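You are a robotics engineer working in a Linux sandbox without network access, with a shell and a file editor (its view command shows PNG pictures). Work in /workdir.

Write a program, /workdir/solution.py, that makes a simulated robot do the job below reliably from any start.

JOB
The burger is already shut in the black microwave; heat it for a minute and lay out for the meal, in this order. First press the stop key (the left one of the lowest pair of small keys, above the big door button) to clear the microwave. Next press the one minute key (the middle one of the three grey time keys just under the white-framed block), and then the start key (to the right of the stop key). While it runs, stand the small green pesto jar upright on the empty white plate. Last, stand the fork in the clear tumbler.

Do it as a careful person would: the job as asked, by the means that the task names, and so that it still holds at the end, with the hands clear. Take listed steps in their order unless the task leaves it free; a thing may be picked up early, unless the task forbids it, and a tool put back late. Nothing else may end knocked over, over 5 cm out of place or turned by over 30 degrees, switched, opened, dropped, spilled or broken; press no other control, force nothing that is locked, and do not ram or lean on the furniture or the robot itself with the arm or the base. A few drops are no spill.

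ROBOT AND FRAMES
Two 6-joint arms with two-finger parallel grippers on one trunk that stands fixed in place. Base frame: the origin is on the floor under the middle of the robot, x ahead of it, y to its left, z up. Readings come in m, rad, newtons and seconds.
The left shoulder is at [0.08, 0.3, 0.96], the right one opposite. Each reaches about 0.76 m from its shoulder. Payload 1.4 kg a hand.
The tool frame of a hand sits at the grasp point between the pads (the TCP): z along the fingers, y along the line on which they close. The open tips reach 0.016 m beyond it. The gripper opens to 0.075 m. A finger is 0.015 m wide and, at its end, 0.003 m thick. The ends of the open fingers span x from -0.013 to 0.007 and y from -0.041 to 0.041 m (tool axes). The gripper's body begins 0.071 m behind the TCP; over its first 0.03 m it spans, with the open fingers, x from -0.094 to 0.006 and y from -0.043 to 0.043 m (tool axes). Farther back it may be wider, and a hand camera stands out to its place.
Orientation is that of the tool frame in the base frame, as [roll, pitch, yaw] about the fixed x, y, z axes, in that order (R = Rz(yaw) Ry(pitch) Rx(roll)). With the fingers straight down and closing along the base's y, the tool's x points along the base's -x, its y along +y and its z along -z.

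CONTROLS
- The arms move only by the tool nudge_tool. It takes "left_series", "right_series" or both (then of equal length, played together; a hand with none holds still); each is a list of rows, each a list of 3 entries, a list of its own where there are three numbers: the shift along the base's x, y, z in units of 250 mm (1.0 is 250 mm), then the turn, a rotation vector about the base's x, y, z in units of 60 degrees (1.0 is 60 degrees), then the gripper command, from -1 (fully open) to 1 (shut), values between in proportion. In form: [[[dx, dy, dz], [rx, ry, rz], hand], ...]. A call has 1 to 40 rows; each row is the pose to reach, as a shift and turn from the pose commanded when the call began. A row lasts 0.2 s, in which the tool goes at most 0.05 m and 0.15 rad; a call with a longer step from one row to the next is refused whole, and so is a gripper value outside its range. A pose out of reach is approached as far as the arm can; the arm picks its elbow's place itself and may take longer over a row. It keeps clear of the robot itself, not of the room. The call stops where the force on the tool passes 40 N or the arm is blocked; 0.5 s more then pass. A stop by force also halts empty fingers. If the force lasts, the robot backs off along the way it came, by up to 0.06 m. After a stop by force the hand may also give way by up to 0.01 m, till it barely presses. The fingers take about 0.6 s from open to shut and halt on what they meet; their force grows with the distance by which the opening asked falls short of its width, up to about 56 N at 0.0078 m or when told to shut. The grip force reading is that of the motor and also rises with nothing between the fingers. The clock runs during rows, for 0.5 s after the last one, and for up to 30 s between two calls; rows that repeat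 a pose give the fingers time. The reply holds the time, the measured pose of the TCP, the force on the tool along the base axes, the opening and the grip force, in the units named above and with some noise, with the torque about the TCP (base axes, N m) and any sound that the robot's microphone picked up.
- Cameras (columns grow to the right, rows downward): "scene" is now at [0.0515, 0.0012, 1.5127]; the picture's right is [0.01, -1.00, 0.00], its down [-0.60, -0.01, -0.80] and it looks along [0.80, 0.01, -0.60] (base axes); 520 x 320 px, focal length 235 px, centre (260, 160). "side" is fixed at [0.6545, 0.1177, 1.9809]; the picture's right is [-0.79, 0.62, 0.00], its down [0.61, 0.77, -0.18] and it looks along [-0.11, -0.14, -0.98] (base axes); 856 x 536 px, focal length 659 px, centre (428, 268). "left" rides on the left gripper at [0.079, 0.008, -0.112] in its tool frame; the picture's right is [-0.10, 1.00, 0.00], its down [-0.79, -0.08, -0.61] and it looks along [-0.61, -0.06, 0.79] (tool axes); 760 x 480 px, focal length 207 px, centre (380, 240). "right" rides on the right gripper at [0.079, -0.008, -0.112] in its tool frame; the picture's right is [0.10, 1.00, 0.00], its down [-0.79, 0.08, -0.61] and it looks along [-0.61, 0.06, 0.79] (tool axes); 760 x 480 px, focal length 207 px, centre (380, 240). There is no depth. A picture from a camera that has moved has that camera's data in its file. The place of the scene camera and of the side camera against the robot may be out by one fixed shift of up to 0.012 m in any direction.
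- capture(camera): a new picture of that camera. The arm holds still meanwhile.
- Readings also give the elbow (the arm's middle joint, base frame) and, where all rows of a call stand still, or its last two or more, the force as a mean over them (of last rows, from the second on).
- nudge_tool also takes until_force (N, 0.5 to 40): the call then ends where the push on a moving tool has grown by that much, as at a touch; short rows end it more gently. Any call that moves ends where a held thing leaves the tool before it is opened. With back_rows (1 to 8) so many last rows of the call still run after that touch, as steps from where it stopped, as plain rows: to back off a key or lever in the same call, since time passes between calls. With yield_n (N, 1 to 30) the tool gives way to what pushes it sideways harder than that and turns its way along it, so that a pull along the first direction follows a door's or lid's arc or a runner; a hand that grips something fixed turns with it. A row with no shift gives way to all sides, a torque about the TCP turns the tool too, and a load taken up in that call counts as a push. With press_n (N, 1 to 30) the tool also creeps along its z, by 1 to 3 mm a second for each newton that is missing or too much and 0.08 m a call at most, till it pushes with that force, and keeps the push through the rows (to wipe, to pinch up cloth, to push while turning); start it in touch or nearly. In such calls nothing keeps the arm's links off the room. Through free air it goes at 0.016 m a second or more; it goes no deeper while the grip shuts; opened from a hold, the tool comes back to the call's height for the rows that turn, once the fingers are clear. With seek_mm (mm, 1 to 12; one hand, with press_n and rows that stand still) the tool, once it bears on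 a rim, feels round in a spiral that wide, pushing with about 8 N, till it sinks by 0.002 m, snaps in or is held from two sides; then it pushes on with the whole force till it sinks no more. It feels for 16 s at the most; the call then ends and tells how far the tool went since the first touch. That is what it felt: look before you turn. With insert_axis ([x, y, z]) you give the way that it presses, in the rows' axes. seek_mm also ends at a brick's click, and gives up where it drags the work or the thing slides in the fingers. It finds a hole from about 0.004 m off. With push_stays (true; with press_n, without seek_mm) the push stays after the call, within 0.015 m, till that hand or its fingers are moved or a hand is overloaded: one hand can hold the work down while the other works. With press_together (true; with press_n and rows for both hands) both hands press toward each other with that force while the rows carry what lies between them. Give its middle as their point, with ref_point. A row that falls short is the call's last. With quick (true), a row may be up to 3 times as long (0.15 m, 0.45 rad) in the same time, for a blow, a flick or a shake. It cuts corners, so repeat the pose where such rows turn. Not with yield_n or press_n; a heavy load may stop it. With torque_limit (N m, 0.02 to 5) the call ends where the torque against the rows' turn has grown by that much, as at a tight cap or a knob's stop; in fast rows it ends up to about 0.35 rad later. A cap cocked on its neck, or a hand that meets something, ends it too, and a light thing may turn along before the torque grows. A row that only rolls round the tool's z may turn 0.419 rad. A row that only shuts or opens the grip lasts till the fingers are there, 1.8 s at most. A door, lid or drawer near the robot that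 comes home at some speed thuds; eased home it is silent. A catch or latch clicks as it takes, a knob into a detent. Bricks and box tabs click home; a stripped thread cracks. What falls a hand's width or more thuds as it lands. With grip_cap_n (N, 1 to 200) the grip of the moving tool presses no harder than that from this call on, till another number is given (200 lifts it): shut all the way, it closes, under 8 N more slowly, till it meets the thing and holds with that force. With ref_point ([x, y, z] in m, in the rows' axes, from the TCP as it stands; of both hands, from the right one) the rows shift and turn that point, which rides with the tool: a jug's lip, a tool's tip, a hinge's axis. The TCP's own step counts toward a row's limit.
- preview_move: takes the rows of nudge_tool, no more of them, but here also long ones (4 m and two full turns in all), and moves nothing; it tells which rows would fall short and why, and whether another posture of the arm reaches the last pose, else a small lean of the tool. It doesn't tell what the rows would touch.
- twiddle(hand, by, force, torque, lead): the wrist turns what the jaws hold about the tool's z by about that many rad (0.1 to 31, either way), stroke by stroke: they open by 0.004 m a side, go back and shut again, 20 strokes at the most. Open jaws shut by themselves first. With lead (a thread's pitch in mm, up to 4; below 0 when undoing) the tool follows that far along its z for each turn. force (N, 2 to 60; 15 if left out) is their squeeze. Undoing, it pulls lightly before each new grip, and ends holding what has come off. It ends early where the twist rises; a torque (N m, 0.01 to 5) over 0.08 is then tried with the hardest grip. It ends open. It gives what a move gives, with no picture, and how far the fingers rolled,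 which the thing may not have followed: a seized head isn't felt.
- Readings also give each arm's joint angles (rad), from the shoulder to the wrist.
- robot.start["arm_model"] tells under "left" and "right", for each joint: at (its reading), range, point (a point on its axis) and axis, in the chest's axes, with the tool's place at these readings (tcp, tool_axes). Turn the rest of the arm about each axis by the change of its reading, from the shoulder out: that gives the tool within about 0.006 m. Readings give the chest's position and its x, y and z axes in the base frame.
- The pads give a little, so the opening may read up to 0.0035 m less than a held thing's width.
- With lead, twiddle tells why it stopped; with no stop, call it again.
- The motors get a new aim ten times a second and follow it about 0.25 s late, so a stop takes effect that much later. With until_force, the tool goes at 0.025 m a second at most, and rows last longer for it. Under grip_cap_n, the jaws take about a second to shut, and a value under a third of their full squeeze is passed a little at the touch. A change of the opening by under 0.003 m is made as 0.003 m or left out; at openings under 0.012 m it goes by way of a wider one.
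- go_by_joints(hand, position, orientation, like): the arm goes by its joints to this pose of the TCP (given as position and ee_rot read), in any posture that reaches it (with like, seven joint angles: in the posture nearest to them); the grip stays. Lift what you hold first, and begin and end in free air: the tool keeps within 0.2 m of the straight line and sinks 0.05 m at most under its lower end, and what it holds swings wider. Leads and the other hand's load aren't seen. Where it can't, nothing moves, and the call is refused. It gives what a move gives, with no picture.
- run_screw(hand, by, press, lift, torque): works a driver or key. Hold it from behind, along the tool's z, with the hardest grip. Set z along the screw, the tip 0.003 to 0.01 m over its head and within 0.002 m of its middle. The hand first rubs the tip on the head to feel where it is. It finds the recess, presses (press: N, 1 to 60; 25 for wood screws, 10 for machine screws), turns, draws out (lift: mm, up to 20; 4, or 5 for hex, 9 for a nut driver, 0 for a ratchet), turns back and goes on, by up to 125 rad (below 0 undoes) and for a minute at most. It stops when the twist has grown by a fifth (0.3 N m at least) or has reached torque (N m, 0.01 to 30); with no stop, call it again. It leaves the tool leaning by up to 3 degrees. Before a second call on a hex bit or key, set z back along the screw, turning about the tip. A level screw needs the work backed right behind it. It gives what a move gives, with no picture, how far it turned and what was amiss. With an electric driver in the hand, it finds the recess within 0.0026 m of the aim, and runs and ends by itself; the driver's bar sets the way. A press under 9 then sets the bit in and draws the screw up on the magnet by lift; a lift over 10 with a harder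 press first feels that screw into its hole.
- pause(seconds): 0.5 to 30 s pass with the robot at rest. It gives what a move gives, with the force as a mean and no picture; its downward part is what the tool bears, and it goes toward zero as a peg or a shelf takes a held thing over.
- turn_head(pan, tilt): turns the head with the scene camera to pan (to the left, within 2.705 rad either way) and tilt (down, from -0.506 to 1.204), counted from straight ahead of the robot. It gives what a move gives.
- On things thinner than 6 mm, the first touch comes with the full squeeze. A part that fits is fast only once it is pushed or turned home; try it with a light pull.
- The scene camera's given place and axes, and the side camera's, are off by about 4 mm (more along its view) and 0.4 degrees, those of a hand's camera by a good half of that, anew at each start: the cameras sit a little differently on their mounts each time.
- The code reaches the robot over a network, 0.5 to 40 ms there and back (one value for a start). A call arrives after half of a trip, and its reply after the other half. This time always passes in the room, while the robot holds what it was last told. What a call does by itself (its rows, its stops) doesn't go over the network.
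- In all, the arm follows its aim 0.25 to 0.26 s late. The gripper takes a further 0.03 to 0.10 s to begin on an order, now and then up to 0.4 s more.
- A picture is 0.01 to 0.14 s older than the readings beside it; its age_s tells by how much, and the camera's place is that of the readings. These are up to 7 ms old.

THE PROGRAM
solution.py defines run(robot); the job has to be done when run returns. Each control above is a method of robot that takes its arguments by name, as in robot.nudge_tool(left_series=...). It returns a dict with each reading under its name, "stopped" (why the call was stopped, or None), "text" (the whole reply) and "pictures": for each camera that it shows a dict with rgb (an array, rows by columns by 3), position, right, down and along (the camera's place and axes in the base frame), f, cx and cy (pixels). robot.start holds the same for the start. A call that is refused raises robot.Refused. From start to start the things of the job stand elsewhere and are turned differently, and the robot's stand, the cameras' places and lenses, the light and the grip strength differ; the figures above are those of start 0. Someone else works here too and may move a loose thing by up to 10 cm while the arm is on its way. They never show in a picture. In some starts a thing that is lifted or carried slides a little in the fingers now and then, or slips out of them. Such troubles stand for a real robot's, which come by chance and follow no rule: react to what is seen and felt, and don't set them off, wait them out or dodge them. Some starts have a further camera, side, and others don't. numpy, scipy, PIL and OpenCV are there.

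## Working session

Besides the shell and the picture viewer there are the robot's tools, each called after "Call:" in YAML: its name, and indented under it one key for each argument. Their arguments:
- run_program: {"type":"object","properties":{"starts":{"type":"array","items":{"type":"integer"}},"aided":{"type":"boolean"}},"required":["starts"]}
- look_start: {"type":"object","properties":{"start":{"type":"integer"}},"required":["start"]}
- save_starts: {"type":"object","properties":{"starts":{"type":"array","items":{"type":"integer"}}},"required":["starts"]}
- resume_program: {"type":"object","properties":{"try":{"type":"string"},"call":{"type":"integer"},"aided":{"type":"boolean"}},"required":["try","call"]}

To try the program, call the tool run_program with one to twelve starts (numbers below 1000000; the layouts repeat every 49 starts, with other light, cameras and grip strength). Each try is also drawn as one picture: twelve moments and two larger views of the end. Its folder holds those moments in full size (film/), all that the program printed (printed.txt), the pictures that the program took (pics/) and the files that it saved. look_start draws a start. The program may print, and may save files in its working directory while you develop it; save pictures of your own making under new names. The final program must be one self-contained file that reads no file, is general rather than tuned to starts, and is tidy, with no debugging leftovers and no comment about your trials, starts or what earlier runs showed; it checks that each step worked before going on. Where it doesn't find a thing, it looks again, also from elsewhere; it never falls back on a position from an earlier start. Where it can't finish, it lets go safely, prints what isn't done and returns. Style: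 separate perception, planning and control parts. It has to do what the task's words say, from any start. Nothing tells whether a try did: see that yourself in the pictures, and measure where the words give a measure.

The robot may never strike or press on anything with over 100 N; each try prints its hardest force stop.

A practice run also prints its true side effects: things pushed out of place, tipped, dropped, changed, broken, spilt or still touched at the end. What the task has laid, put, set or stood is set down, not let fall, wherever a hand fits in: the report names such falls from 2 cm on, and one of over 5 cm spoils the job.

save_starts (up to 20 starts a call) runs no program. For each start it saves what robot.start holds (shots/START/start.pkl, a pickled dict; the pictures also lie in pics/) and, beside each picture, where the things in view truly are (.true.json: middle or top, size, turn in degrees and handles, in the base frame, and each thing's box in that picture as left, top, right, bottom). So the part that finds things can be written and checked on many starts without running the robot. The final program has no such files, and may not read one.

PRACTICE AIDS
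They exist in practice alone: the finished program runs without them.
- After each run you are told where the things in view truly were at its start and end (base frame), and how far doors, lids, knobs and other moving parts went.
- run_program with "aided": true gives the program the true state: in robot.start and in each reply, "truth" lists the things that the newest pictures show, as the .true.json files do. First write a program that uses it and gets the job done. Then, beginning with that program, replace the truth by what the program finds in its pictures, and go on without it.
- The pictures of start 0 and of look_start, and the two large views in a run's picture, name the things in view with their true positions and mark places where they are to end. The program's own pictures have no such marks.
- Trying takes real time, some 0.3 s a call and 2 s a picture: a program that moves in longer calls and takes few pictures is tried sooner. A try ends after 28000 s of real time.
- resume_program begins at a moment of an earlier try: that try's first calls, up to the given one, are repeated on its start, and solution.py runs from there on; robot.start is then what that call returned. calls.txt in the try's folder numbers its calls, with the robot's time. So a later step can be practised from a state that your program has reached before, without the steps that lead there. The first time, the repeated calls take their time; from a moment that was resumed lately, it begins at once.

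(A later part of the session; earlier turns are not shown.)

```bash
cd /workdir && sed -n 1,520p solution.py
```

```text
"""Heat the burger for a minute, stand the pesto jar on the plate and the fork in the tumbler.

The file has four parts: geometry, perception (pictures to places), planning (places to hand
poses and paths) and control (the moves, and the steps of the job with their checks).
Lengths are in metres unless a name or comment says mm; headings and pitches are in degrees.
"""
import re
from contextlib import suppress
from copy import copy
from dataclasses import dataclass, replace
from functools import cache, cached_property, partial
from itertools import product
from typing import Callable, NamedTuple

import cv2
import numpy as np
from scipy.optimize import least_squares
from scipy.spatial.transform import Rotation

# ======================================================================================
# Geometry
# ======================================================================================

UP = np.array([0.0, 0.0, 1.0])
COUNTER = 0.90          # height of the counter top
PLATE_FLOOR = 0.009     # of the plate's flat middle, over the counter
TUMBLER_FLOOR = 0.011
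TUMBLER_RIM = 0.092
FINGERTIP = 0.016       # beyond the TCP
FULL_OPENING = 0.075


def turn(vector):
    return Rotation.from_rotvec(vector).as_matrix()


def turn_between(first, second):
    return Rotation.from_matrix(second @ np.swapaxes(first, -1, -2)).as_rotvec()


def level(heading):
    """The level unit vector with this heading."""
    return np.array([np.cos(np.radians(heading)), np.sin(np.radians(heading)), 0.0])


def heading_of(vector):
    return np.degrees(np.arctan2(vector[..., 1], vector[..., 0]))


def at_height(place, z):
    return np.array([place[0], place[1], z])


def apart(first, second):
    """Distance as seen from above."""
    return np.linalg.norm((first - second)[..., :2], axis=-1)


def tool_axes(heading, pitch, roll=0.0):
    """Fingers toward the heading and pitched down; at roll 0 the camera is under them."""
    return Rotation.from_euler("ZYZ", [heading, 90 + pitch, roll], degrees=True).as_matrix()


class Pose(NamedTuple):
    position: np.ndarray
    axes: np.ndarray

    def shifted(self, shift):
        return Pose(self.position + shift, self.axes)

    def backed(self, distance):
        """Drawn back along the fingers."""
        return self.shifted(-distance * self.axes[:, 2])

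    def carry(self, points):
        """Points given in tool axes, in the base frame."""
        return self.position + points @ self.axes.T

    def local(self, points):
        return (points - self.position) @ self.axes

    def then(self, other):
        """The pose that is `other` as seen from this one."""
        return Pose(self.carry(other.position), self.axes @ other.axes)

    def seen_from(self, other):
        return Pose(other.local(self.position), other.axes.T @ self.axes)


# ======================================================================================
# Perception: pictures
# ======================================================================================

def blur(image, sigma):
    return cv2.GaussianBlur(image, (0, 0), sigma)


def ramp(values, low, high):
    return np.clip((values - low) / (high - low), 0, 1)


def hull_mask(shape, pixels):
    return cv2.fillConvexPoly(np.zeros(shape, np.float32), cv2.convexHull(pixels.round().astype(np.int32)), 1)


def edge_field(channels, floor=5.0):
    """Direction of edges as a doubled angle, of length 1 where they stand clear of the grain."""
    across, down = (cv2.Sobel(channels, cv2.CV_32F, *axis) for axis in ((1, 0), (0, 1)))
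    xx, xy, yy = (blur((a * b).sum(axis=2), 0.7) for a, b in ((across, across), (across, down), (down, down)))
    strength = xx + yy
    return np.dstack([yy - xx, -2 * xy]) / (strength + floor * np.percentile(strength[::3, ::3], 30) + 1e-4)[..., None]


def line_field(shade):
    """The same for thin dark lines; along bright ones it is negative."""
    xx, xy, yy = (cv2.Sobel(shade, cv2.CV_32F, *order) for order in ((2, 0), (1, 1), (0, 2)))
    strength = np.hypot(yy - xx, 2 * xy)
    grain = 4 * np.percentile(strength[::3, ::3], 30) + 1e-2
    return np.dstack([yy - xx, -2 * xy]) / np.hypot(strength, grain)[..., None]


class View:
    """A picture with its pinhole camera. That of a hand may be tilted about `pivot`, its TCP."""

    def __init__(self, picture, pivot=None):
        self.rgb = np.asarray(picture["rgb"], np.float32)
        self.grey = self.rgb.mean(axis=2)
        self.position = np.array(picture["position"], float)
        self.axes = np.array([picture["right"], picture["down"], picture["along"]], float)
        self.focal = float(picture["f"])
        self.centre = np.array([picture["cx"], picture["cy"]]) - 0.5
        self.pivot = pivot
        self.free = np.ones(self.grey.shape, np.float32)    # 0 where the robot hides the room

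    def project(self, points):
        local = (points - self.position) @ self.axes.T
        return local[..., :2] / np.maximum(local[..., 2:], 1e-3) * self.focal + self.centre

    def project_placed(self, points, places, turns):
        """Columns and rows (places x points) of a thing's points with the thing at each place and turn."""
        poses = self.axes @ np.dstack([turns, places - self.position])
        local = poses.reshape(-1, 4).astype(np.float32) @ np.c_[points, np.ones(len(points))].T.astype(np.float32)
        scale = self.focal / np.maximum(local[2::3], 1e-3)
        return local[0::3] * scale + float(self.centre[0]), local[1::3] * scale + float(self.centre[1])

    def ray(self, pixel):
        return (np.asarray(pixel) - self.centre) / self.focal @ self.axes[:2] + self.axes[2]

    def sample(self, image, points, border=cv2.BORDER_CONSTANT):
        return cv2.remap(image, self.project(points).astype(np.float32), None, cv2.INTER_LINEAR, borderMode=border)

    def shows(self, points):
        pixels = self.project(points)
        return ((pixels > 0) & (pixels < self.grey.shape[::-1])).all(axis=-1)

    def hide(self, points):
        """Takes the space spanned by these points out of the picture."""
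        self.free *= 1 - self.covered_by(points)

    def covered_by(self, points):
        return hull_mask(self.grey.shape, np.clip(self.project(points), -3000, 3000))

    def within(self, mask):
        """The same view with its edges and colours cut down to this part of the picture."""
        part = copy(self)
        part.edges = self.edges * mask[..., None]
        part.colours = {name: image * mask for name, image in self.colours.items()}
        return part

    @cached_property
    def shades(self):
        """Log brightness and a softer green against blue."""
        logs = np.log(self.rgb + 12)
        return np.dstack([blur(np.log(self.grey + 12), 0.6), 0.5 * blur(logs[..., 1] - logs[..., 2], 1.0)])

    @cached_property
    def edges(self):
        return edge_field(self.shades) * self.free[..., None]

    @cached_property
    def dark_lines(self):
        return line_field(self.shades[..., 0]) * self.free[..., None]

    @cached_property
    def odd(self):
        """Where something small differs from what lies round it."""
        size = 2 * int(np.clip(0.03 * self.focal / abs(self.position[2] - COUNTER), 8, 50)) + 1
        around = blur(cv2.medianBlur(self.rgb.astype(np.uint8), size).astype(np.float32), 2)
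        change = np.log((blur(self.rgb, 0.6) + 12) / (around + 12))
        shade, warmth = change.mean(axis=2), blur(change[..., 0] - change[..., 2], 1.0)
        return ramp(blur(np.hypot(shade, 2.5 * warmth), 0.7), 0.04, 0.14)

    @cached_property
    def colours(self):
        """Maps from 0 to 1 of what each pixel is or is not, judged against the counter's colour."""
        counter = counter_grid(*WORK_AREA, 0.01)
        pixels = self.sample(self.rgb, counter)[self.sample(self.free * (1 - self.odd), counter) > 0.9]
        grey = np.median(pixels, axis=0) if len(pixels) else self.rgb.mean(axis=(0, 1))
        red, green, blue = np.moveaxis((blur(self.rgb, 0.6) + 6) / (grey + 6), 2, 0)
        tint = blur(np.hypot(np.log(red / green), np.log(blue / green)), 1.0)
        plain = ramp(green, 0.4, 0.55) * ramp(green, 1.8, 1.5) * ramp(tint, 0.28, 0.15)
        maps = dict(odd=self.odd, black=ramp(green, 0.7, 0.45), not_plain=1 - plain,
                    not_bare=1 - plain * (1 - self.odd), not_white=ramp(np.minimum(red, blue), 1.6, 1.25),
                    not_green=1 - ramp(np.log(green / blue), 0.08, 0.25) * ramp(np.log(green / red), -0.02, 0.06))
        return {name: (image * self.free).astype(np.float32) for name, image in maps.items()}


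# ======================================================================================
# Perception: jar, plate, tumbler and fork
# ======================================================================================

WORK_AREA = (np.array([0.26, -0.50]), np.array([0.76, 0.52]))   # what the arms reach of a counter
LEFT_AREA = (np.array([0.26, -0.10]), np.array([0.70, 0.52]))   # where the left hand can take a flat thing


def counter_grid(low, high, step, z=COUNTER):
    x, y = np.meshgrid(np.arange(low[0], high[0], step), np.arange(low[1], high[1], step))
    return np.dstack([x, y, np.full(x.shape, z)])


RIGHT_WAY_UP = Pose(np.zeros(3), np.eye(3))


@dataclass
class Sighting:
    place: np.ndarray       # the middle of the thing's foot; seen by a hand, as that hand's readings would have it
    heading: float
    score: float = 0.0
    tilt: tuple = (0.0, 0.0, 0.0)   # of the room as that camera sees it
    rest: Pose = RIGHT_WAY_UP       # how the thing lies on its foot

    @property
    def pose(self):
        return Pose(self.place, turn(np.radians(self.heading) * UP)).then(self.rest)


class Cue:
    """Lines (n x 3, in mm) of a thing that show in a picture as "edges" or as "dark_lines"."""

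    def __init__(self, kind, weight, *lines):
        self.kind, self.weight = kind, weight
        self.points = np.vstack([line[1:] + line[:-1] for line in lines]) / 2000
        self.ahead = self.points + np.vstack([np.diff(line, axis=0) for line in lines]) / 10000

    def keep(self, chosen):
        self.points, self.ahead = self.points[chosen], self.ahead[chosen]

    def match(self, view, places, turns):
        pixels = view.project_placed(self.points, places, turns)
        field = cv2.remap(getattr(view, self.kind), *pixels, cv2.INTER_LINEAR)
        x, y = np.subtract(view.project_placed(self.ahead, places, turns), pixels)
        return ((field[..., 0] * (x * x - y * y) + field[..., 1] * 2 * x * y) / (x * x + y * y + 1e-9)).mean(axis=1)


class Patch:
    """Points (in mm) on or round a thing, to be looked up in one of a picture's colour maps."""

    def __init__(self, colour, weight, *points):
        self.colour, self.weight, self.points = colour, weight, np.vstack(points) / 1000

    def keep(self, chosen):
        self.points = self.points[chosen]

    def match(self, view, places, turns):
        pixels = view.project_placed(self.points, places, turns)
        return cv2.remap(view.colours[self.colour], *pixels, cv2.INTER_LINEAR).mean(axis=1)


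def match_shape(view, shape, places, turns):
    """Scores up to 1 for a shape at each of these places and turns.

    A shape is a list of signs that add to the score, and a list of faults, each of which takes
    up to its weight's share of the score away.
    """
    signs, faults = shape
    score = sum(sign.weight * sign.match(view, places, turns) for sign in signs)
    for fault in faults:
        score = score * (1 - fault.weight * ramp(fault.match(view, places, turns), 0.25, 0.8))
    return score


def arc(radius, z, count, half_angle=180.0):
    """Points of a level circle, about the side (-x) that faces the camera."""
    angles = np.radians(np.linspace(-half_angle, half_angle, count))
    return np.c_[-radius * np.cos(angles), radius * np.sin(angles), np.full(count, z)]


def flanks(profile, count, distance):
    """The two outlines of a round thing with this (radius, z) profile, seen from that far."""
    radii, heights = np.array(profile, float).T
    z = np.linspace(heights[0], heights[-1], count)
    radius = np.interp(z, heights, radii)
    inward = np.minimum(radius / (1000 * distance), 0.7)
    return [np.c_[-radius * inward, side * radius * np.sqrt(1 - inward ** 2), z] for side in (-1, 1)]


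def jar_shape(distance):
    outline = Cue("edges", 0.8, *flanks([(29.5, 4), (29.5, 58), (25, 67)], 15, distance), arc(28.5, 1, 13, 75),
                  arc(30, 7, 9, 65), arc(30, 52, 9, 65),    # the label's edges
                  *flanks([(25.5, 77), (25.5, 88)], 5, distance), arc(25.5, 89, 13), arc(25.5, 76, 9, 70))
    lid = Patch("black", 0.2, arc(25.5, 79, 5, 50), arc(25.5, 86, 4, 45))
    return [outline, lid], [Patch("not_green", 0.6, arc(28, 60, 9, 60))]


def plate_shape(distance):
    return [Cue("edges", 1.0, arc(99.5, 19, 49))], [Patch("not_white", 0.8, arc(88, 17, 16), arc(55, 9, 10))]


def tumbler_shape(distance):
    outline = Cue("edges", 0.5, *flanks([(35.5, 8), (39, 84)], 11, distance), arc(39, 92, 25), arc(35, 0, 9, 70))
    inside = Patch("not_plain", 0.7, arc(28, 91, 9), arc(36, 60, 5, 60), arc(35, 25, 5, 60), arc(48, 0, 7, 100))
    return [outline, Cue("dark_lines", 0.5, arc(38.5, 91, 41))], [inside]


FORK_SPINE = np.array([     # along, half width, height (mm), from the handle's end to the tines' tips
    (-97, 5.0, 3), (-88, 5.5, 3), (-27, 4.2, 8), (0, 3.2, 11), (14, 3.0, 11), (21, 4.8, 10), (30, 9.5, 7),
    (38, 11.8, 5), (50, 12.0, 3), (65, 11.5, 5), (80, 11.0, 11), (97, 10.5, 21)])


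def fork_line(start, end, count, share=0.0):
    """Points along the fork, at this share of its half width from the middle."""
    along = np.linspace(start, end, count)
    width, z = (np.interp(along, FORK_SPINE[:, 0], column) for column in FORK_SPINE.T[1:])
    return np.c_[along, share * width, z]


FORK_HULL = np.vstack([fork_line(-97, 97, 14, side) for side in (-1, 1)]) / 1000
# Its bend lets a fallen fork come to rest on either edge.
FORK_ON_EDGE = [Pose(np.array([0, 0.007 * side, 0.01]), turn([0, -0.047, 0]) @ turn([1.74 * side, 0, 0]))
                for side in (-1, 1)]


def fork_outline(weight):
    lines = [fork_line(-92, 97, 40, side) for side in (-1, 1)] + [fork_line(58, 97, 7, side / 3) for side in (-1, 1)]
    return Cue("edges", weight, *lines, arc(5.6, 3, 11, 70) - [91.7, 0, 0])


def fork_shape(rest):
    body = [fork_line(-95, 45, 30)] + [fork_line(28, 94, 12, share) for share in (-0.9, -0.3, 0.3, 0.9)]
    beside = [fork_line(-96, 97, 12, side) + 15 * side * rest.axes[1] for side in (-1, 1)]
    beyond = [np.c_[along, np.zeros(3), np.full(3, z)] for along, z in (([-112, -120, -128], 3), ([114, 122, 130], 21))]
    return ([fork_outline(0.6), Patch("odd", 0.4, *body)],
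            [Patch("not_bare", 0.6, side) for side in beside] + [Patch("not_bare", 0.5, *beyond)])


def part_in_view(view, shape, pose):
    """The shape less those points of its signs that are hidden or out of the picture in this pose."""
    room = cv2.erode(view.free, np.ones((9, 9)), borderValue=0)
    for sign in shape[0]:
        shown = view.sample(room, pose.carry(sign.points)[None])[0] > 0.5
        if shown.mean() > 0.3:
            sign.keep(shown)
    return shape


def best_trial(merit, cover, counts):
    """Maximises a batch function near zero, with a cloud of trials that shrinks round the best ones."""
    random, mean = np.random.default_rng(0), np.zeros(len(cover))
    for count in counts:
        trials = random.multivariate_normal(mean, cover, count)
        best = trials[np.argsort(merit(trials))[-30:]]
        mean, cover = best.mean(axis=0), 1.2 * np.cov(best.T) + 0.2 * cover
    return mean


def fit_shape(view, shape, guess, z, swing=0.0, leash=np.inf, depth=0.009):
    """Fine fit from a guess whose place is good to about `leash` and whose heading to about `swing` degrees.

    A hand is truly a few degrees and millimetres off its readings, so in its pictures the thing
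    may also seem tilted, and higher or lower than z by about `depth`.
    """
    pivot, loose = (guess.place, 0.0) if view.pivot is None else (view.pivot, 1.0)

    def judge(trials):
        tilts = guess.tilt + trials[:, 3:] * [loose, loose, 0]
        turns, places = turn(tilts), guess.place + trials[:, :3] * [1, 1, loose]
        headings = guess.heading + swing * trials[:, 5]
        if leash < np.inf:
            truly, seeming = places, pivot + np.einsum("nij,nj->ni", turns, places - pivot)
        else:
            truly, seeming = pivot + np.einsum("nji,nj->ni", turns, places - pivot), places
        doubt = ((tilts / 0.045) ** 2 + ((truly - guess.place) / leash) ** 2).sum(axis=1)
        doubt += ((truly[:, 2] - z) / depth) ** 2
        turns = turns @ turn(np.radians(headings)[:, None] * UP)
        score = match_shape(view, shape, seeming + turns @ guess.rest.position, turns @ guess.rest.axes)
        return truly, headings, score - 0.004 * doubt, tilts

    sight = np.r_[0.05 * loose * (guess.place - view.position), 0, 0, 0] * (leash == np.inf)
    cover = np.diag([0.006, 0.006, 0.004, 0.04, 0.04, 1]) ** 2 + np.outer(sight, sight)
    best = best_trial(lambda trials: judge(trials)[2], cover, [1500, 700] + [300] * 11 if loose else [400] + [150] * 6)
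    return Sighting(*(part[0] for part in judge(best[None])), guess.rest)


def search_area(near, reach, whole=WORK_AREA):
    return whole if near is None else (near[:2] - reach, near[:2] + reach)


def best_spots(scores, places):
    """Indices of the best score and of up to two rivals elsewhere."""
    left, found = scores.copy(), []
    while not found or (len(found) < 3 and left.max() > 0.75 * scores.max()):
        found.append(left.argmax())
        left[apart(places, places[found[-1]]) < 0.03] = -1
    return found


def find_round(view, make_shape, near, reach, z):
    """The best match for an upright round thing that stands at height z."""
    heights = [z] if view.pivot is None else z + np.linspace(-0.024, 0.024, 9)
    places = np.vstack([counter_grid(*search_area(near, reach), 0.005, height).reshape(-1, 3) for height in heights])
    places = places[view.shows(places + 0.03 * UP)]
    if len(places) == 0:
        return Sighting(view.position, 0.0)
    facing = turn(np.radians(heading_of(places - view.position))[:, None] * UP)
    shape = make_shape(apart(places, view.position).mean())
    scores = np.concatenate([match_shape(view, shape, places[i:i + 500], facing[i:i + 500])
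                             for i in range(0, len(places), 500)])
    guesses = [Sighting(place, heading_of(place - view.position)) for place in places[best_spots(scores, places)]]
    fits = [fit_shape(view, make_shape(apart(guess.place, view.position)), guess, z) for guess in guesses]
    return max(fits, key=lambda fit: fit.score)


def track_round(view, make_shape, place, leash=np.inf):
    """A round thing on the counter near where it was last seen; a part of it in view will do."""
    guess = Sighting(place, heading_of(place - view.position))
    shape = part_in_view(view, make_shape(apart(place, view.position)), guess.pose)
    return fit_shape(view, shape, guess, COUNTER, leash=leash)


def bareness(view, place):
    """The share of the counter round this place that shows bare."""
    disc = place + np.vstack([arc(radius, 0, radius // 2) for radius in (10, 25, 40, 55, 70)]) / 1000
    return view.sample(view.free - view.colours["not_bare"], disc[None]).mean()


def open_counter(view, grid, tumbler):
    """The part of the picture that lies behind the counter's front edge, less the tumbler."""
    bare = view.sample(view.free - view.colours["not_bare"], grid)
    solid = cv2.morphologyEx((bare > 0.5).astype(np.uint8), cv2.MORPH_OPEN, np.ones((5, 5)))
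    labels = cv2.connectedComponents(solid, connectivity=4)[1]
    sizes = np.bincount(labels.ravel(), (np.outer(*(np.hanning(size) ** 2 for size in bare.shape)) * solid).ravel())
    main = cv2.erode((sizes > 0.4 * sizes.max())[labels].astype(np.uint8), np.ones((5, 5))) > 0
    inner = np.maximum.accumulate(main, axis=1) & view.shows(grid)
    if not inner.any():
        return np.zeros_like(view.free)
    margin = 5 if view.pivot is None else 5 + 50 * apart(tumbler, view.pivot)
    glass = tumbler + np.vstack([arc(39 + margin, 92 + margin, 13), arc(36 + margin, -margin, 13)]) / 1000
    return view.covered_by(grid[inner]) * (1 - view.covered_by(glass))


def find_fork(view, tumbler, near, reach, rests):
    """The best match for the fork lying in one of these ways; its heading points to the tines."""
    step, half = 0.002, 60
    low, high = search_area(near, reach, LEFT_AREA)
    grid = counter_grid(low - half * step, high + half * step, step, COUNTER + 0.007)
    counter = view.within(open_counter(view, grid, tumbler))
    odd, bare = view.sample(counter.colours["odd"], grid), 1 - view.sample(counter.colours["not_bare"], grid)
    places = grid[half:-half, half:-half].reshape(-1, 3) - 0.007 * UP
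    y, x = 1000 * step * np.mgrid[-half:half + 1, -half:half + 1]
    headings, scores = np.arange(0, 180, 5.0), []
    for cos, sin, _ in map(level, headings):
        along, across = x * cos + y * sin, y * cos - x * sin
        bars = [((np.abs(along) < 97) & (np.abs(across - offset) < 5)).astype(np.float32) for offset in (0, -21, 21)]
        middle, left, right = (cv2.matchTemplate(image, bar / bar.sum(), cv2.TM_CCORR).ravel()
                               for image, bar in zip((odd, bare, bare), bars))
        scores.append(middle * np.minimum(left, right) * (left + right))
    turned, scores = headings[np.argmax(scores, axis=0)], np.max(scores, axis=0)
    fits = [fit_shape(counter, fork_shape(rest), Sighting(places[spot], turned[spot] + flip, rest=rest), COUNTER, 3.0)
            for spot, flip, rest in product(best_spots(scores, places), (0, 180), rests)]
    best = max(fits, key=lambda fit: fit.score)
    return replace(track_fork(view, best, rests), score=best.score)


def track_fork(view, fork, rests, leash=0.008):
    """The fork, either way round, near where it was last seen and whatever lies beside it."""
    guesses = [replace(fork, heading=fork.heading + flip, rest=rest) for flip, rest in product((0, 180), rests)]
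    shapes = [part_in_view(view, (fork_shape(guess.rest)[0], []), guess.pose) for guess in guesses]
    fits = [fit_shape(view, shape, guess, COUNTER, 3.0, leash, 0.004) for shape, guess in zip(shapes, guesses)]
    return max(fits, key=lambda fit: fit.score)


def fit_pose(view, shape, pose, pivot, spread):
    """The best score and pose near this one; `spread` is the play along and about the pivot's axes."""
    start = pose.seen_from(pivot)

    def judge(trials):
        turns = turn(trials[:, 3:])
        places, turns = pivot.carry(trials[:, :3] + turns @ start.position), pivot.axes @ turns @ start.axes
        return match_shape(view, shape, places, turns) - 0.004 * ((trials / spread) ** 2).sum(axis=1), places, turns

    best = best_trial(lambda trials: judge(trials)[0], np.diag(np.square(spread)), [1000, 500] + [250] * 8)
    score, places, turns = judge(best[None])
    return float(score[0]), Pose(places[0], turns[0])


def find_held_jar(view, hand, held):
    """The pose in tool axes of a jar that was held at `held` and may have slid down between the pads."""
    fits = []
    for slide in np.arange(0, 0.05, 0.012):
        pose = hand.then(held.shifted(-slide * held.axes[:, 2]))
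        shape = part_in_view(view, (jar_shape(0.13)[0], []), pose)
        pivot = Pose(hand.position, pose.axes)
        fits.append(fit_pose(view, shape, pose, pivot, [0.003, 0.002, 0.006, 0.04, 0.05, 0.01]))
    score, pose = max(fits, key=lambda fit: fit[0])
    slide = pose.seen_from(hand.then(held)).position[2]
    return held.shifted(slide * held.axes[:, 2]) if score > 0.4 and abs(slide) > 0.005 else held


def find_held_fork(view, hand, held):
    """The same for a fork, which may have slid along itself or swung about the pads."""
    fits = []
    for slide, swing in [(0, 0), (-0.012, 0), (0.012, 0), (0.024, 0), (0, -0.4), (0, -0.8), (0, 0.4)]:
        slid = held.shifted(slide * held.axes[:, 0] * np.sign(held.axes[0, 0]))
        pose = hand.then(Pose(np.zeros(3), turn([0, swing, 0])).then(slid))
        shape = part_in_view(view, ([fork_outline(1.0)], []), pose)
        score, pose = fit_pose(view, shape, pose, hand, [0.004, 0.001, 0.002, 0.04, 0.12 if swing else 0.02, 0.015])
        fits.append((score - 5 * abs(slide) - 0.2 * bool(swing), pose.seen_from(hand)))
    score, pose = max(fits, key=lambda fit: fit[0])
    return pose if score > 0.45 and np.abs(pose.carry(FORK_HULL) - held.carry(FORK_HULL)).max() > 0.01 else held
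```

```bash
cd /workdir && sed -n 520,1010p solution.py
```

```text
def find_standing_fork(view, tumbler, tines_down):
    """The score of the best match for the fork leaning in the tumbler, toward any side."""
    low_end, scores = FORK_SPINE[-1 if tines_down else 0] * [0.001, 0, 0.001], []
    for toward, spin in product(range(0, 360, 30), (0, 180)):
        axes = Rotation.from_euler("ZYX", [toward, 120 if tines_down else -60, spin], degrees=True).as_matrix()
        foot = Pose(tumbler + TUMBLER_FLOOR * UP - 0.026 * level(toward), axes)
        pose = foot.shifted(-axes @ low_end)
        scores.append(fit_pose(view, ([fork_outline(1.0)], []), pose, foot, [0.005, 0.007, 0.005, 0.6, 0.08, 0.12])[0])
    return max(scores)


# ======================================================================================
# Perception: the robot's own hand
# ======================================================================================

FINGER_COVER = np.array([     # mm in tool axes, y outward from the pad
    (x, y, z) for z, xs, ys in ((18, (-13, 6), (-1, 5)), (-18, (-27, 6), (-1, 15)), (-58, (-67, 6), (-1, 27)))
    for x in xs for y in ys])


def hand_view(picture, tcp, axes, opening):
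    """A hand camera's picture, with the hand itself left out."""
    view = View(picture, tcp)
    covers = [(FINGER_COVER + [0, 500 * opening, 0]) * [1, side, 1] for side in (-1, 1)]
    for cover in covers + [np.array([(4, -60, -48), (4, 60, -48), (4, -40, -110), (4, 40, -110)])]:
        view.hide(tcp + cover @ axes.T / 1000)
    return view


# A finger's outline in mm: z, and how far out from the pad.
FINGER_OUTSIDE = np.array([(-17, 12.1), (-9.6, 8.9), (-1.5, 7.1), (7.7, 5.5), (17.5, 3.6)])
FINGER_INSIDE_NEAR = np.array([(-17, -5.8), (-9.1, -4.6), (-0.5, -3.1), (9.1, -1.2), (14.3, 0), (17, 0.3)])
FINGER_INSIDE_FAR = np.array([(-19.7, -10.5), (-3.5, -6.5), (1.2, -5.4), (6.2, -3.1), (14.6, 0), (17.2, 1.5)])


def camera_offset(looks):
    """How far a hand camera sits off its given place, in tool axes, by where its open fingers show.

    Each look is (picture, tcp, tool axes, opening).
    """
    def outline(picture, tcp, axes, opening):
        near = np.sign((picture["position"] - tcp) @ axes[:, 1])
        z, lines = np.linspace(-15, 17, 17), []
        for side, inside in ((near, FINGER_INSIDE_NEAR), (-near, FINGER_INSIDE_FAR)):
            edges = [np.c_[np.full(len(z), 4), side * (500 * opening + np.interp(z, *edge.T)), z]
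                     for edge in (FINGER_OUTSIDE, inside)]
            lines += edges + [np.linspace(edges[0][-1], edges[1][-1], 3) + [0, 0, 0.5]]
        return Cue("edges", 1.0, *lines)

    fits = [(View(look[0]), outline(*look), *look[1:3]) for look in looks]

    def merit(offsets):
        seen = [cue.match(view, tcp - offsets @ axes.T, np.tile(axes, (len(offsets), 1, 1)))
                for view, cue, tcp, axes in fits]
        return np.mean(seen, axis=0) - 0.004 * ((offsets / 0.0025) ** 2).sum(axis=1)

    offset = best_trial(merit, np.eye(3) * 0.003 ** 2, [1000] + [200] * 7)
    return offset, float(merit(offset[None])[0])


# ======================================================================================
# Perception: the microwave's panel
# ======================================================================================

# Places on the panel are in mm: to the right of and down from the one minute key.
KEYS = {"stop": (-20.4, 69.8), "one minute": (0.0, -0.7), "start": (19.2, 69.4)}
PANEL_HEIGHT = 0.146        # of that key, over the counter
DIGITS = [(-13.1, -83.7), (-5.6, -83.7), (4.8, -83.7), (12.2, -83.7)]
SEGMENTS = np.array([(0.4, -4.6), (2.5, -2.3), (2.1, 2.3), (-0.4, 4.6), (-2.5, 2.3), (-2.1, -2.3), (0, 0)])
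GLYPHS = {" ": "", "0": "abcdef", "1": "bc", "2": "abdeg", "3": "abcdg", "4": "bcfg", "5": "acdfg", "6": "acdefg",
          "7": "abc", "9": "abcdfg"}    # no 8: a blurred 0 looks like one
PANEL_SPAN = (-40, -106, 40, 98)
PANEL_PATCHES = np.array([(u, v) for u in (-20, 20) for v in (-88, -68, -46, -27, -8, 24, 52, 72)])
PANEL_BOXES = [     # left, top, right, bottom, shade
    (-31.8, -97.3, 31.6, -69.6, 65), (-24.4, -92.4, 24, -73.8, 28),                         # display
    (-31.6, -62.6, 32, -47, 65), (-24, -58, -12, -51.4, 90), (12, -58, 27, -51.4, 90),      # top keys
    (-31.7, -41.7, 32, -11.6, 180), (-30.1, -40.1, 30.4, -13.2, 32),                        # white-framed block
    (-31, -27.4, 31, -25.8, 150), (-10, -28, 10, -25.2, 100),
    (-27, -36.4, -13, -33, 90), (-5, -38, 6, -31, 75), (16, -38, 25, -31, 75),
    (-28, -22.5, -12, -15, 75), (-5, -22.5, 5, -15, 75), (16, -22.5, 26, -15, 75),
    (-31.6, -8, 31.6, 21.8, 65), (-26.5, -3, -15, 0.8, 100), (-4.5, -3, 5, 0.8, 100),       # time and power keys
    (15.5, -3, 27, 0.8, 100), (-11.5, 12.5, 12, 16.5, 100),
    (-32.4, 26.6, 31, 56.6, 65), (-26.5, 47.4, -6.5, 51, 95), (7.5, 47.4, 26.5, 51, 95),    # lower keys
    (-32.4, 62.2, -8.4, 77.4, 160), (-30.8, 63.8, -10, 75.8, 35), (-25, 65.4, -15.6, 74.2, 75),     # stop
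    (7.2, 61.8, 31.2, 77, 160), (8.8, 63.4, 29.5, 75.2, 35), (12, 65, 26, 73.8, 75),        # start
    (16, 81.8, 30.5, 92.2, 85)]


@dataclass
class Panel:
    origin: np.ndarray
    axes: np.ndarray        # rows: right, down, inward
    score: float = 0.0

    def point(self, u, v, depth=0.0):
        return self.origin + np.stack(np.broadcast_arrays(u, v, depth), -1) @ self.axes / 1000

    def locate(self, point):
        return 1000 * self.axes @ (point - self.origin)

    @property
    def upright(self):
        """As it truly stands; a hand sees it a little tilted, raised or lowered by the error of its readings."""
        return upright_panel(at_height(self.origin, COUNTER + PANEL_HEIGHT), heading_of(self.axes[2]))


def upright_panel(origin, heading):
    return Panel(origin, np.array([level(heading - 90), -UP, level(heading)]))


def panel_grid(step, pad=0):
    left, top, right, bottom = PANEL_SPAN
    return np.meshgrid(np.arange(left - pad, right + pad + 1e-6, step), np.arange(top - pad, bottom + pad + 1e-6, step))


def even_contrast(image, fine, coarse):
    detail = blur(image, fine) - blur(image, coarse)
    return detail / np.sqrt(blur(detail ** 2, 2 * coarse) + 9)


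@cache
def panel_drawing(step, fine, coarse):
    u, v = panel_grid(step)
    drawing = np.full(u.shape, 20, np.float32)
    for left, top, right, bottom, shade in PANEL_BOXES:
        across = ramp(np.minimum(u - left, right - u), -step / 2, step / 2)
        drawing += (shade - drawing) * across * ramp(np.minimum(v - top, bottom - v), -step / 2, step / 2)
    return even_contrast(drawing, fine, coarse)


def best_match(image, template):
    """Where the template fits best, to a fraction of a pixel, and how well."""
    scores = cv2.matchTemplate(image, template, cv2.TM_CCOEFF_NORMED)
    row, column = np.unravel_index(scores.argmax(), scores.shape)
    place = np.array([column, row], float)
    if 0 < row < scores.shape[0] - 1 and 0 < column < scores.shape[1] - 1:
        for axis, (a, b, c) in enumerate((scores[row, column - 1:column + 2], scores[row - 1:row + 2, column])):
            place[axis] += (a - c) / (2 * (a - 2 * b + c) - 1e-9)
    return place, float(scores[row, column])


def search_panel(view, guesses, pad):
    """The best of these guesses, each slid within its own plane by up to `pad` mm."""
    step, grey, found = 2.0, blur(view.grey, 0.6), []
    for guess in guesses:
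        face = even_contrast(view.sample(grey, guess.point(*panel_grid(step, pad))), 1, 4)
        place, score = best_match(face, panel_drawing(step, 1, 4))
        found.append(Panel(guess.point(*(place * step - pad)), guess.axes, score))
    return max(found, key=lambda panel: panel.score)


def find_panel(view):
    """The panel from afar, under its glowing display; None if there is no such glow."""
    red, green, blue = np.moveaxis(view.rgb, 2, 0)
    in_the_dark = cv2.medianBlur(view.rgb.astype(np.uint8), 15)[..., 1] < 80
    glow = (green > 1.4 * blue + 10) & (green > red) & (green > 80) & in_the_dark
    guesses = []
    for pixel in cv2.connectedComponentsWithStats(cv2.dilate(glow.astype(np.uint8), np.ones((3, 5))))[3][1:]:
        ray, display = view.ray(pixel), COUNTER + PANEL_HEIGHT - DIGITS[0][1] / 1000
        origin = at_height(view.position + ray * (display - view.position[2]) / ray[2], COUNTER + PANEL_HEIGHT)
        if ray[2] < 0 and apart(origin, view.position) < 1.05:
            guesses += [upright_panel(origin, heading_of(ray) + slant) for slant in (-25, 0, 25)]
    return search_panel(view, guesses, 16) if guesses else None


def refine_panel(view, panel):
    """Fits all six degrees of freedom to the places where the panel's patches show from near."""
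    step, half = 0.5, 32
    drawing = panel_drawing(step, 2, 10)
    for pad in (6, 2):
        face = even_contrast(view.sample(view.grey, panel.point(*panel_grid(step, pad))), 1.5, 10)
        wide = half + 2 * int(pad / step)
        matches = [best_match(face[y - half:y + wide, x - half:x + wide], drawing[y - half:y + half, x - half:x + half])
                   for x, y in ((PANEL_PATCHES - PANEL_SPAN[:2]) / step).astype(int)]
        pixels = view.project(panel.point(*(PANEL_PATCHES + [place * step - pad for place, _ in matches]).T))
        weights = ramp(np.array([score for _, score in matches]), 0.35, 0.75)

        def moved(change, start=panel):
            return Panel(start.origin + change[:3] / 1000, start.axes @ turn(change[3:] / 100).T)

        def misfit(change):
            errors = view.project(moved(change).point(*PANEL_PATCHES.T)) - pixels
            return np.r_[(errors * weights[:, None]).ravel(), 0.01 * change]

        panel = moved(least_squares(misfit, np.zeros(6), loss="cauchy", f_scale=0.7).x)
        fitting = np.linalg.norm(view.project(panel.point(*PANEL_PATCHES.T)) - pixels, axis=1) < 1.5
        panel.score = float(np.mean(weights * fitting))
    return panel


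def track_panel(view, panel):
    """The panel in a hand's picture, from a place that may be a few centimetres and degrees off."""
    fit = refine_panel(view, panel)
    if fit.score < 0.7:
        heading = heading_of(panel.axes[2])
        guesses = [upright_panel(panel.point(0, 0, depth), heading + slant)
                   for depth in range(-48, 49, 12) for slant in (-24, -12, 0, 12, 24)]
        found = refine_panel(view, refine_panel(view, search_panel(view, guesses, 60)))
        fit = max(fit, found, key=lambda candidate: candidate.score)
    return fit


def read_minutes(view, panel):
    """The two characters that the display shows before its colon."""
    lit = np.array([[segment in segments for segment in "abcdefg"] for segments in GLYPHS.values()])
    shifts = np.stack(np.meshgrid(*[np.linspace(-1.2, 1.2, 9)] * 2), -1).reshape(-1, 1, 2)
    spots = shifts + (np.array(DIGITS)[:, None] + SEGMENTS).reshape(-1, 2)
    glow = view.sample(view.rgb[..., 1] - 0.7 * view.rgb[..., 2], panel.point(spots[..., 0], spots[..., 1]))
    glow = ramp(glow, np.percentile(glow, 5), np.percentile(glow, 98) + 1).reshape(-1, 4, 1, 7)
    errors = ((glow - lit) ** 2).sum(axis=3)
    best = errors[errors.min(axis=2).sum(axis=1).argmin()]
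    return "".join(list(GLYPHS)[index] for index in best.argmin(axis=1)[:2])


# ======================================================================================
# Planning
# ======================================================================================

class Setback(Exception):
    """Something didn't go as planned; the step may start over."""


class Kinematics:
    """One arm's six moving joints, for reach checks and for paths that are straight in the joints."""
    JOINTS = [0, 1, 3, 4, 5, 6]

    def __init__(self, start, side):
        model, chest = start["arm_model"][side], np.array(start["chest position"])
        self.zero, self.limits, points, axes = (np.array(model[key], float)[self.JOINTS]
                                                for key in ("at", "range", "point", "axis"))
        self.points, self.axes = points + chest, axes / np.linalg.norm(axes, axis=1, keepdims=True)
        self.tool = Pose(model["tcp"] + chest, Rotation.from_matrix(np.array(model["tool_axes"]).T).as_matrix())

    def forward(self, angles):
        """For rows of joint angles: the TCP, the tool axes, and the joints' points and axes."""
        turned, shift, points, axes = np.tile(np.eye(3), (len(angles), 1, 1)), np.zeros((len(angles), 3)), [], []
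        for point, axis, change in zip(self.points, self.axes, (angles - self.zero).T):
            points.append(turned @ point + shift)
            axes.append(turned @ axis)
            turned = turned @ turn(np.outer(change, axis))
            shift = points[-1] - turned @ point
        return turned @ self.tool.position + shift, turned @ self.tool.axes, np.stack(points, 1), np.stack(axes, 1)

    def solve(self, poses):
        """Joint angles for each pose, and whether they reach it with some play left."""
        positions, orientations = (np.array(part) for part in zip(*poses))
        angles = np.tile([0, 0.3, 1.6, 0.3, 1.57, 0], (len(poses), 1))
        for _ in range(25):
            tcp, tool, points, axes = self.forward(angles)
            error = np.c_[positions - tcp, 0.2 * turn_between(tool, orientations)]
            rates = np.concatenate([np.cross(axes, tcp[:, None] - points), 0.2 * axes], 2)
            damped = rates @ rates.transpose(0, 2, 1) + 1e-4 * np.eye(6)
            step = np.linalg.solve(damped, rates @ error[..., None])[..., 0]
            step /= np.maximum(1, 2 * np.abs(step).max(axis=1, keepdims=True))
            angles = np.clip(angles + step, *self.limits.T)
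        play = np.minimum(angles - self.limits[:, 0], self.limits[:, 1] - angles).min(axis=1)
        return angles, (np.linalg.norm(error, axis=1) < 1e-3) & (play > 0.06) & (angles[:, 2] > 0.5)

    def strain(self, choices):
        """A cost for each list of poses: endless if one is out of reach, and high for a nearly straight, wobbly arm."""
        angles, reached = self.solve([pose for poses in choices for pose in poses])
        costs = np.where(reached, 30 * np.maximum(0, 0.9 - angles[:, 2]), np.inf)
        return costs.reshape(len(choices), -1).max(axis=1)

    def heading_to(self, place):
        return heading_of(place - self.points[0])

    def distance_to(self, place):
        return apart(place, self.points[0])

    def wrist(self, poses):
        """Points round the joint at the forearm's end, which the tool's pose alone doesn't fix."""
        ball = np.vstack([arc(52 * np.cos(angle), 52 * np.sin(angle), 13) for angle in (0, -0.6, -1.2)]) / 1000
        return (self.forward(self.solve(poses)[0])[2][:, 3, None] + ball).reshape(-1, 3)

    def overhead(self, start, end, points):
        """A path that lifts these points of the hand over all loose things, swings across and comes down."""
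        first, last = self.solve([start, end])[0]
        raised = np.linspace(first, last, 12)
        for _ in range(3):
            tcp, axes, joints, _ = self.forward(raised)
            lowest = tcp[:, 2] + (axes[:, 2] @ points.T).min(axis=1)
            raised[:, 1] -= np.maximum(0, CLEAR_HEIGHT - lowest) / apart(tcp, joints[:, 1])
        corners = np.vstack([first, raised, last])
        tcp, axes = self.forward(corners)[:2]
        rows = np.r_[0, rows_needed(np.diff(tcp, axis=0), turn_between(axes[:-1], axes[1:]), 0.049).cumsum()]
        marks = np.linspace(0, rows[-1], int(1.05 * rows[-1]) + 2)[1:]
        stops = map(Pose, *self.forward(np.column_stack([np.interp(marks, rows, joint) for joint in corners.T]))[:2])
        return straight(start, *stops, step=0.049)


def rows_needed(shift, turning, step):
    return np.maximum(np.linalg.norm(shift, axis=-1) / step, np.linalg.norm(turning, axis=-1) / 0.149)


def straight(start, *stops, step=0.04):
    """Poses along straight lines from the start through the stops."""
    path = []
    for begin, end in zip((start, *stops), stops):
        shift, turning = end.position - begin.position, turn_between(begin.axes, end.axes)
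        parts = np.linspace(0, 1, int(0.999 * rows_needed(shift, turning, step)) + 2)[1:]
        path += [Pose(begin.position + shift * part, turn(turning * part) @ begin.axes) for part in parts]
    return path


def hand_points(opening):
    """Points on the outside of the fingers, the gripper's body, the camera and the wrist."""
    finger = ((0, 4, 16), (5, 12, -17), (-25, 12, -17), (6, 22, -55), (-30, 22, -55), (-65, 22, -60))
    fingers = [(x, side * (500 * opening + out), z) for side in (-1, 1) for x, out, z in finger]
    body = list(product((-94, -60, -27, 6), (-43, 0, 43), (-71, -101)))
    camera = list(product((35, 65, 95), (-20, 20), (-98, -126)))
    wrist = [(-44 + x, y, z) for x, y, _ in arc(38, 0, 7) for z in (-150, -200)]
    return np.array(fingers + body + camera + wrist) / 1000


class Obstacle(NamedTuple):
    foot: np.ndarray
    radius: float
    height: float


def swept(poses, opening):
    return np.vstack([pose.carry(hand_points(opening)) for pose in poses])


def clearance(points, obstacles):
    gaps = [(apart(points, foot) - radius, points[:, 2] - foot[2] - height) for foot, radius, height in obstacles]
    return min(np.where(np.minimum(*gap) > 0, np.hypot(*gap), np.maximum(*gap)).min() for gap in gaps)


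def crowding(points, obstacles):
    """The cost of having these points of the robot close to the obstacles."""
    return 3000 * max(0.0, 0.025 - clearance(points, obstacles))


def cheapest(kinematics, choices, what):
    """Of (cost, poses, plan) choices, the plan of the cheapest whose poses are all in reach."""
    choices = sorted(choices, key=lambda choice: choice[0])
    for first in range(0, len(choices), 60):
        costs, poses, plans = zip(*choices[first:first + 60])
        costs = costs + kinematics.strain(poses)
        if costs.min() < np.inf:
            return plans[costs.argmin()]
    raise Setback(f"{what} is out of reach")


CLEAR_HEIGHT = COUNTER + 0.13
CAMERA = np.array([0.079, 0.0, -0.112])
WRIST = np.array([-0.044, 0.0, -0.24])
KEY_TIP = np.array([0.002, 0.0, 0.0165])
JAR_GRIP_DEPTH = 0.008      # the jar's axis lies this far behind the TCP
JAR_WIDTHS = 0.054, 0.066   # of a grip on its body; the neck and the lid are narrower
JAR_CARRY = 0.042           # its foot over the counter: clear of the plate's rim, and no long fall
JAR_LIFT = 0.075 * UP       # as commanded; the soft arm hangs lower
JAR_HULL = np.vstack([arc(31, 0, 9), arc(31, 90, 9)]) / 1000
FORK_OPENING = 0.032


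def tip_pose(point, axes):
    return Pose(point - axes @ KEY_TIP, axes)


def key_approach(panel, key, axes):
    """From above to just before a key."""
    u, v = KEYS[key]
    return [tip_pose(panel.point(u, height, -gap), axes) for height, gap in ((min(v, 25), 40), (v - 6, 34), (v, 27))]


def key_axes(panel, pitch, roll):
    """From the left, with the camera beside the fingers, and allowing for the panel's seeming tilt."""
    return panel.axes.T @ panel.upright.axes @ tool_axes(heading_of(panel.axes[2]) - 16, pitch, roll)


def key_sweep(kinematics, panel, key, slant):
    """Points of the hand and the wrist on their way to the key."""
    axes = key_axes(panel.upright, *slant)
    poses = key_approach(panel.upright, key, axes) + [tip_pose(panel.upright.point(*KEYS[key]), axes)]
    return np.vstack([swept(poses, 0), kinematics.wrist(poses)])


def plan_key_slant(kinematics, panel, key, obstacles):
    """Pitch and roll for a key, and the room they leave.

    Fingers skid least with the wrist low, but it has to clear the things on the counter.
    """
    choices = []
    for slant in product(range(8, 21, 3), (95, 75, 60)):
        room = clearance(key_sweep(kinematics, panel, key, slant), obstacles)
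        pressed = tip_pose(panel.point(*KEYS[key], 12), key_axes(panel, *slant))
        choices.append((slant[0] - 0.25 * slant[1] - 2000 * min(room, 0.025), [pressed], (slant, room)))
    return cheapest(kinematics, choices, f"the {key} key")


def plan_spare_spot(kinematics, panel, jar, bareness_at):
    """A bare spot beside the jar where it is out of the wrist's way to the keys."""
    points = np.vstack([key_sweep(kinematics, panel, key, (11, 95)) for key in KEYS])
    spots = [jar + (x, y, 0) for x in (0, -0.03, -0.06) for y in np.arange(-0.24, 0.25, 0.02)]
    return min(spots, key=lambda spot: (100 * apart(spot, jar) - 400 * min(bareness_at(spot), 0.85)
                                        + 3000 * max(0.0, kinematics.distance_to(spot) - 0.64)
                                        + crowding(points, [Obstacle(spot, 0.04, 0.09)])))


def key_stroke(start, panel, reach):
    """One push by `reach` mm and back; it rises by as much as the fingers would skid down under a high wrist."""
    rise = -0.07 * (start.axes @ WRIST * 1000) @ panel.axes[1] - 2
    marks = [(0, reach - 3), (rise, reach), (rise, reach),
             (rise + 4, reach - 10), (rise + 10, reach - 20), (rise + 20, reach - 32)]
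    return [start.shifted(np.array([0, -up, inward]) @ panel.axes / 1000) for up, inward in marks]


def plan_overview(kinematics, place):
    """A pose from which the hand's camera shows the counter round this place."""
    choices, outward = [], kinematics.heading_to(place)
    for short, pitch, distance in product((0, 0.08, 0.16), range(45, 91, 5), (0.34, 0.38)):
        axes = tool_axes(outward, pitch)
        camera = place - short * level(outward) - distance * tool_axes(outward, pitch - 10)[:, 2]
        pose = Pose(camera - axes @ CAMERA, axes)
        choices.append((abs(pitch - 75) + 100 * (0.38 - distance) + 1000 * short, [pose], pose))
    return cheapest(kinematics, choices, "a view of the counter")


def jar_pose(foot, axes):
    """The grip: well below the jar's shoulder, as far as that leaves the camera clear of the counter."""
    height = np.clip(0.027 - axes[2] @ (0.095, 0, -0.098), 0.037, 0.05)
    return Pose(foot + height * UP + JAR_GRIP_DEPTH * axes[:, 2], axes)


def jar_overlook(foot, axes):
    return jar_pose(foot, axes).backed(0.13).shifted(0.045 * UP)


def plan_jar_grip(kinematics, jar, plate, obstacles):
    """Tool axes with which the jar can be both taken and stood on the plate."""
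    choices, outward = [], kinematics.heading_to(plate)
    for pitch, swerve, short in product((30, 33, 36, 39, 42, 46, 52, 60), (0, -15, 15, -30, 30), (0, 0.012, 0.025)):
        axes = tool_axes(kinematics.heading_to(jar) + swerve, pitch)
        grip, over_plate = jar_pose(jar, axes), jar_pose(plate - short * level(outward), tool_axes(outward, pitch))
        poses = [grip, jar_overlook(jar, axes), grip.backed(0.09), grip.shifted(JAR_LIFT), over_plate.shifted(JAR_LIFT)]
        cost = abs(pitch - 42) + abs(swerve) + 800 * short + crowding(swept(poses[:3], FULL_OPENING), obstacles)
        choices.append((cost, poses, axes))
    return cheapest(kinematics, choices, "the jar or the plate")


def plan_set_down(kinematics, held, spot, obstacles):
    """The pose that stands the jar, which has the pose `held` in tool axes, on this spot or a little short of it."""
    choices, outward = [], kinematics.heading_to(spot)
    for swerve, short in product((0, -15, 15, -30, 30), (0, 0.006, 0.012, 0.018, 0.025, 0.032)):
        axes = turn(np.radians(outward + swerve - heading_of(held.axes[2])) * UP) @ held.axes.T
        pose = Pose(spot - short * level(outward) - axes @ held.position, axes)
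        poses = [pose, pose.shifted(JAR_LIFT - PLATE_FLOOR * UP), pose.backed(0.08)]
        choices.append((abs(swerve) + 600 * short + crowding(swept(poses, FULL_OPENING), obstacles), poses, pose))
    return cheapest(kinematics, choices, "the jar's place")


@dataclass
class ForkGrip:
    """A way to take the fork; the end on the camera's side will go down into the tumbler."""
    tines_down: bool
    tilt: float     # of the fingers, along the fork and away from its lower end
    lean: float     # of the fingers, across the fork

    @property
    def along(self):
        return -0.033 if self.tines_down else 0.007

    def pose(self, fork):
        """With the fingertips on the counter."""
        low_end = level(fork.heading + (0 if self.tines_down else 180))
        upright = np.c_[low_end, np.cross(-UP, low_end), -UP]
        axes = upright @ Rotation.from_euler("XY", [self.lean, -self.tilt], degrees=True).as_matrix()
        spot = fork.pose.carry(np.array([self.along, 0, 0.007]))
        return Pose(spot - (FINGERTIP - 0.007 / -axes[2, 2]) * axes[:, 2], axes)

    def overlook(self, fork, distance, outward=None):
        """Drawn back so that the camera sees all of the fork; with a heading, raised toward it for reach."""
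        pose = self.pose(fork)
        if outward is not None:
            pose = Pose(pose.position, turn(np.radians(12) * level(outward - 90)) @ pose.axes)
        pose = pose.backed(distance)
        x, _, z = pose.local(fork.pose.carry(FORK_HULL)).T
        return pose.shifted(max(0.0, (x - 0.2 * z - 0.09).max()) * pose.axes[:, 0])


def plan_fork_grip(kinematics, fork, obstacles):
    choices, outward = [], kinematics.heading_to(fork.place)
    for tines_down, tilt, lean in product((True, False), range(-10, 36, 5), range(-30, 31, 5)):
        grip = ForkGrip(tines_down, tilt, lean)
        poses = [grip.pose(fork), grip.pose(fork).backed(0.04),
                 grip.overlook(fork, 0.055), grip.overlook(fork, 0.12, outward)]
```

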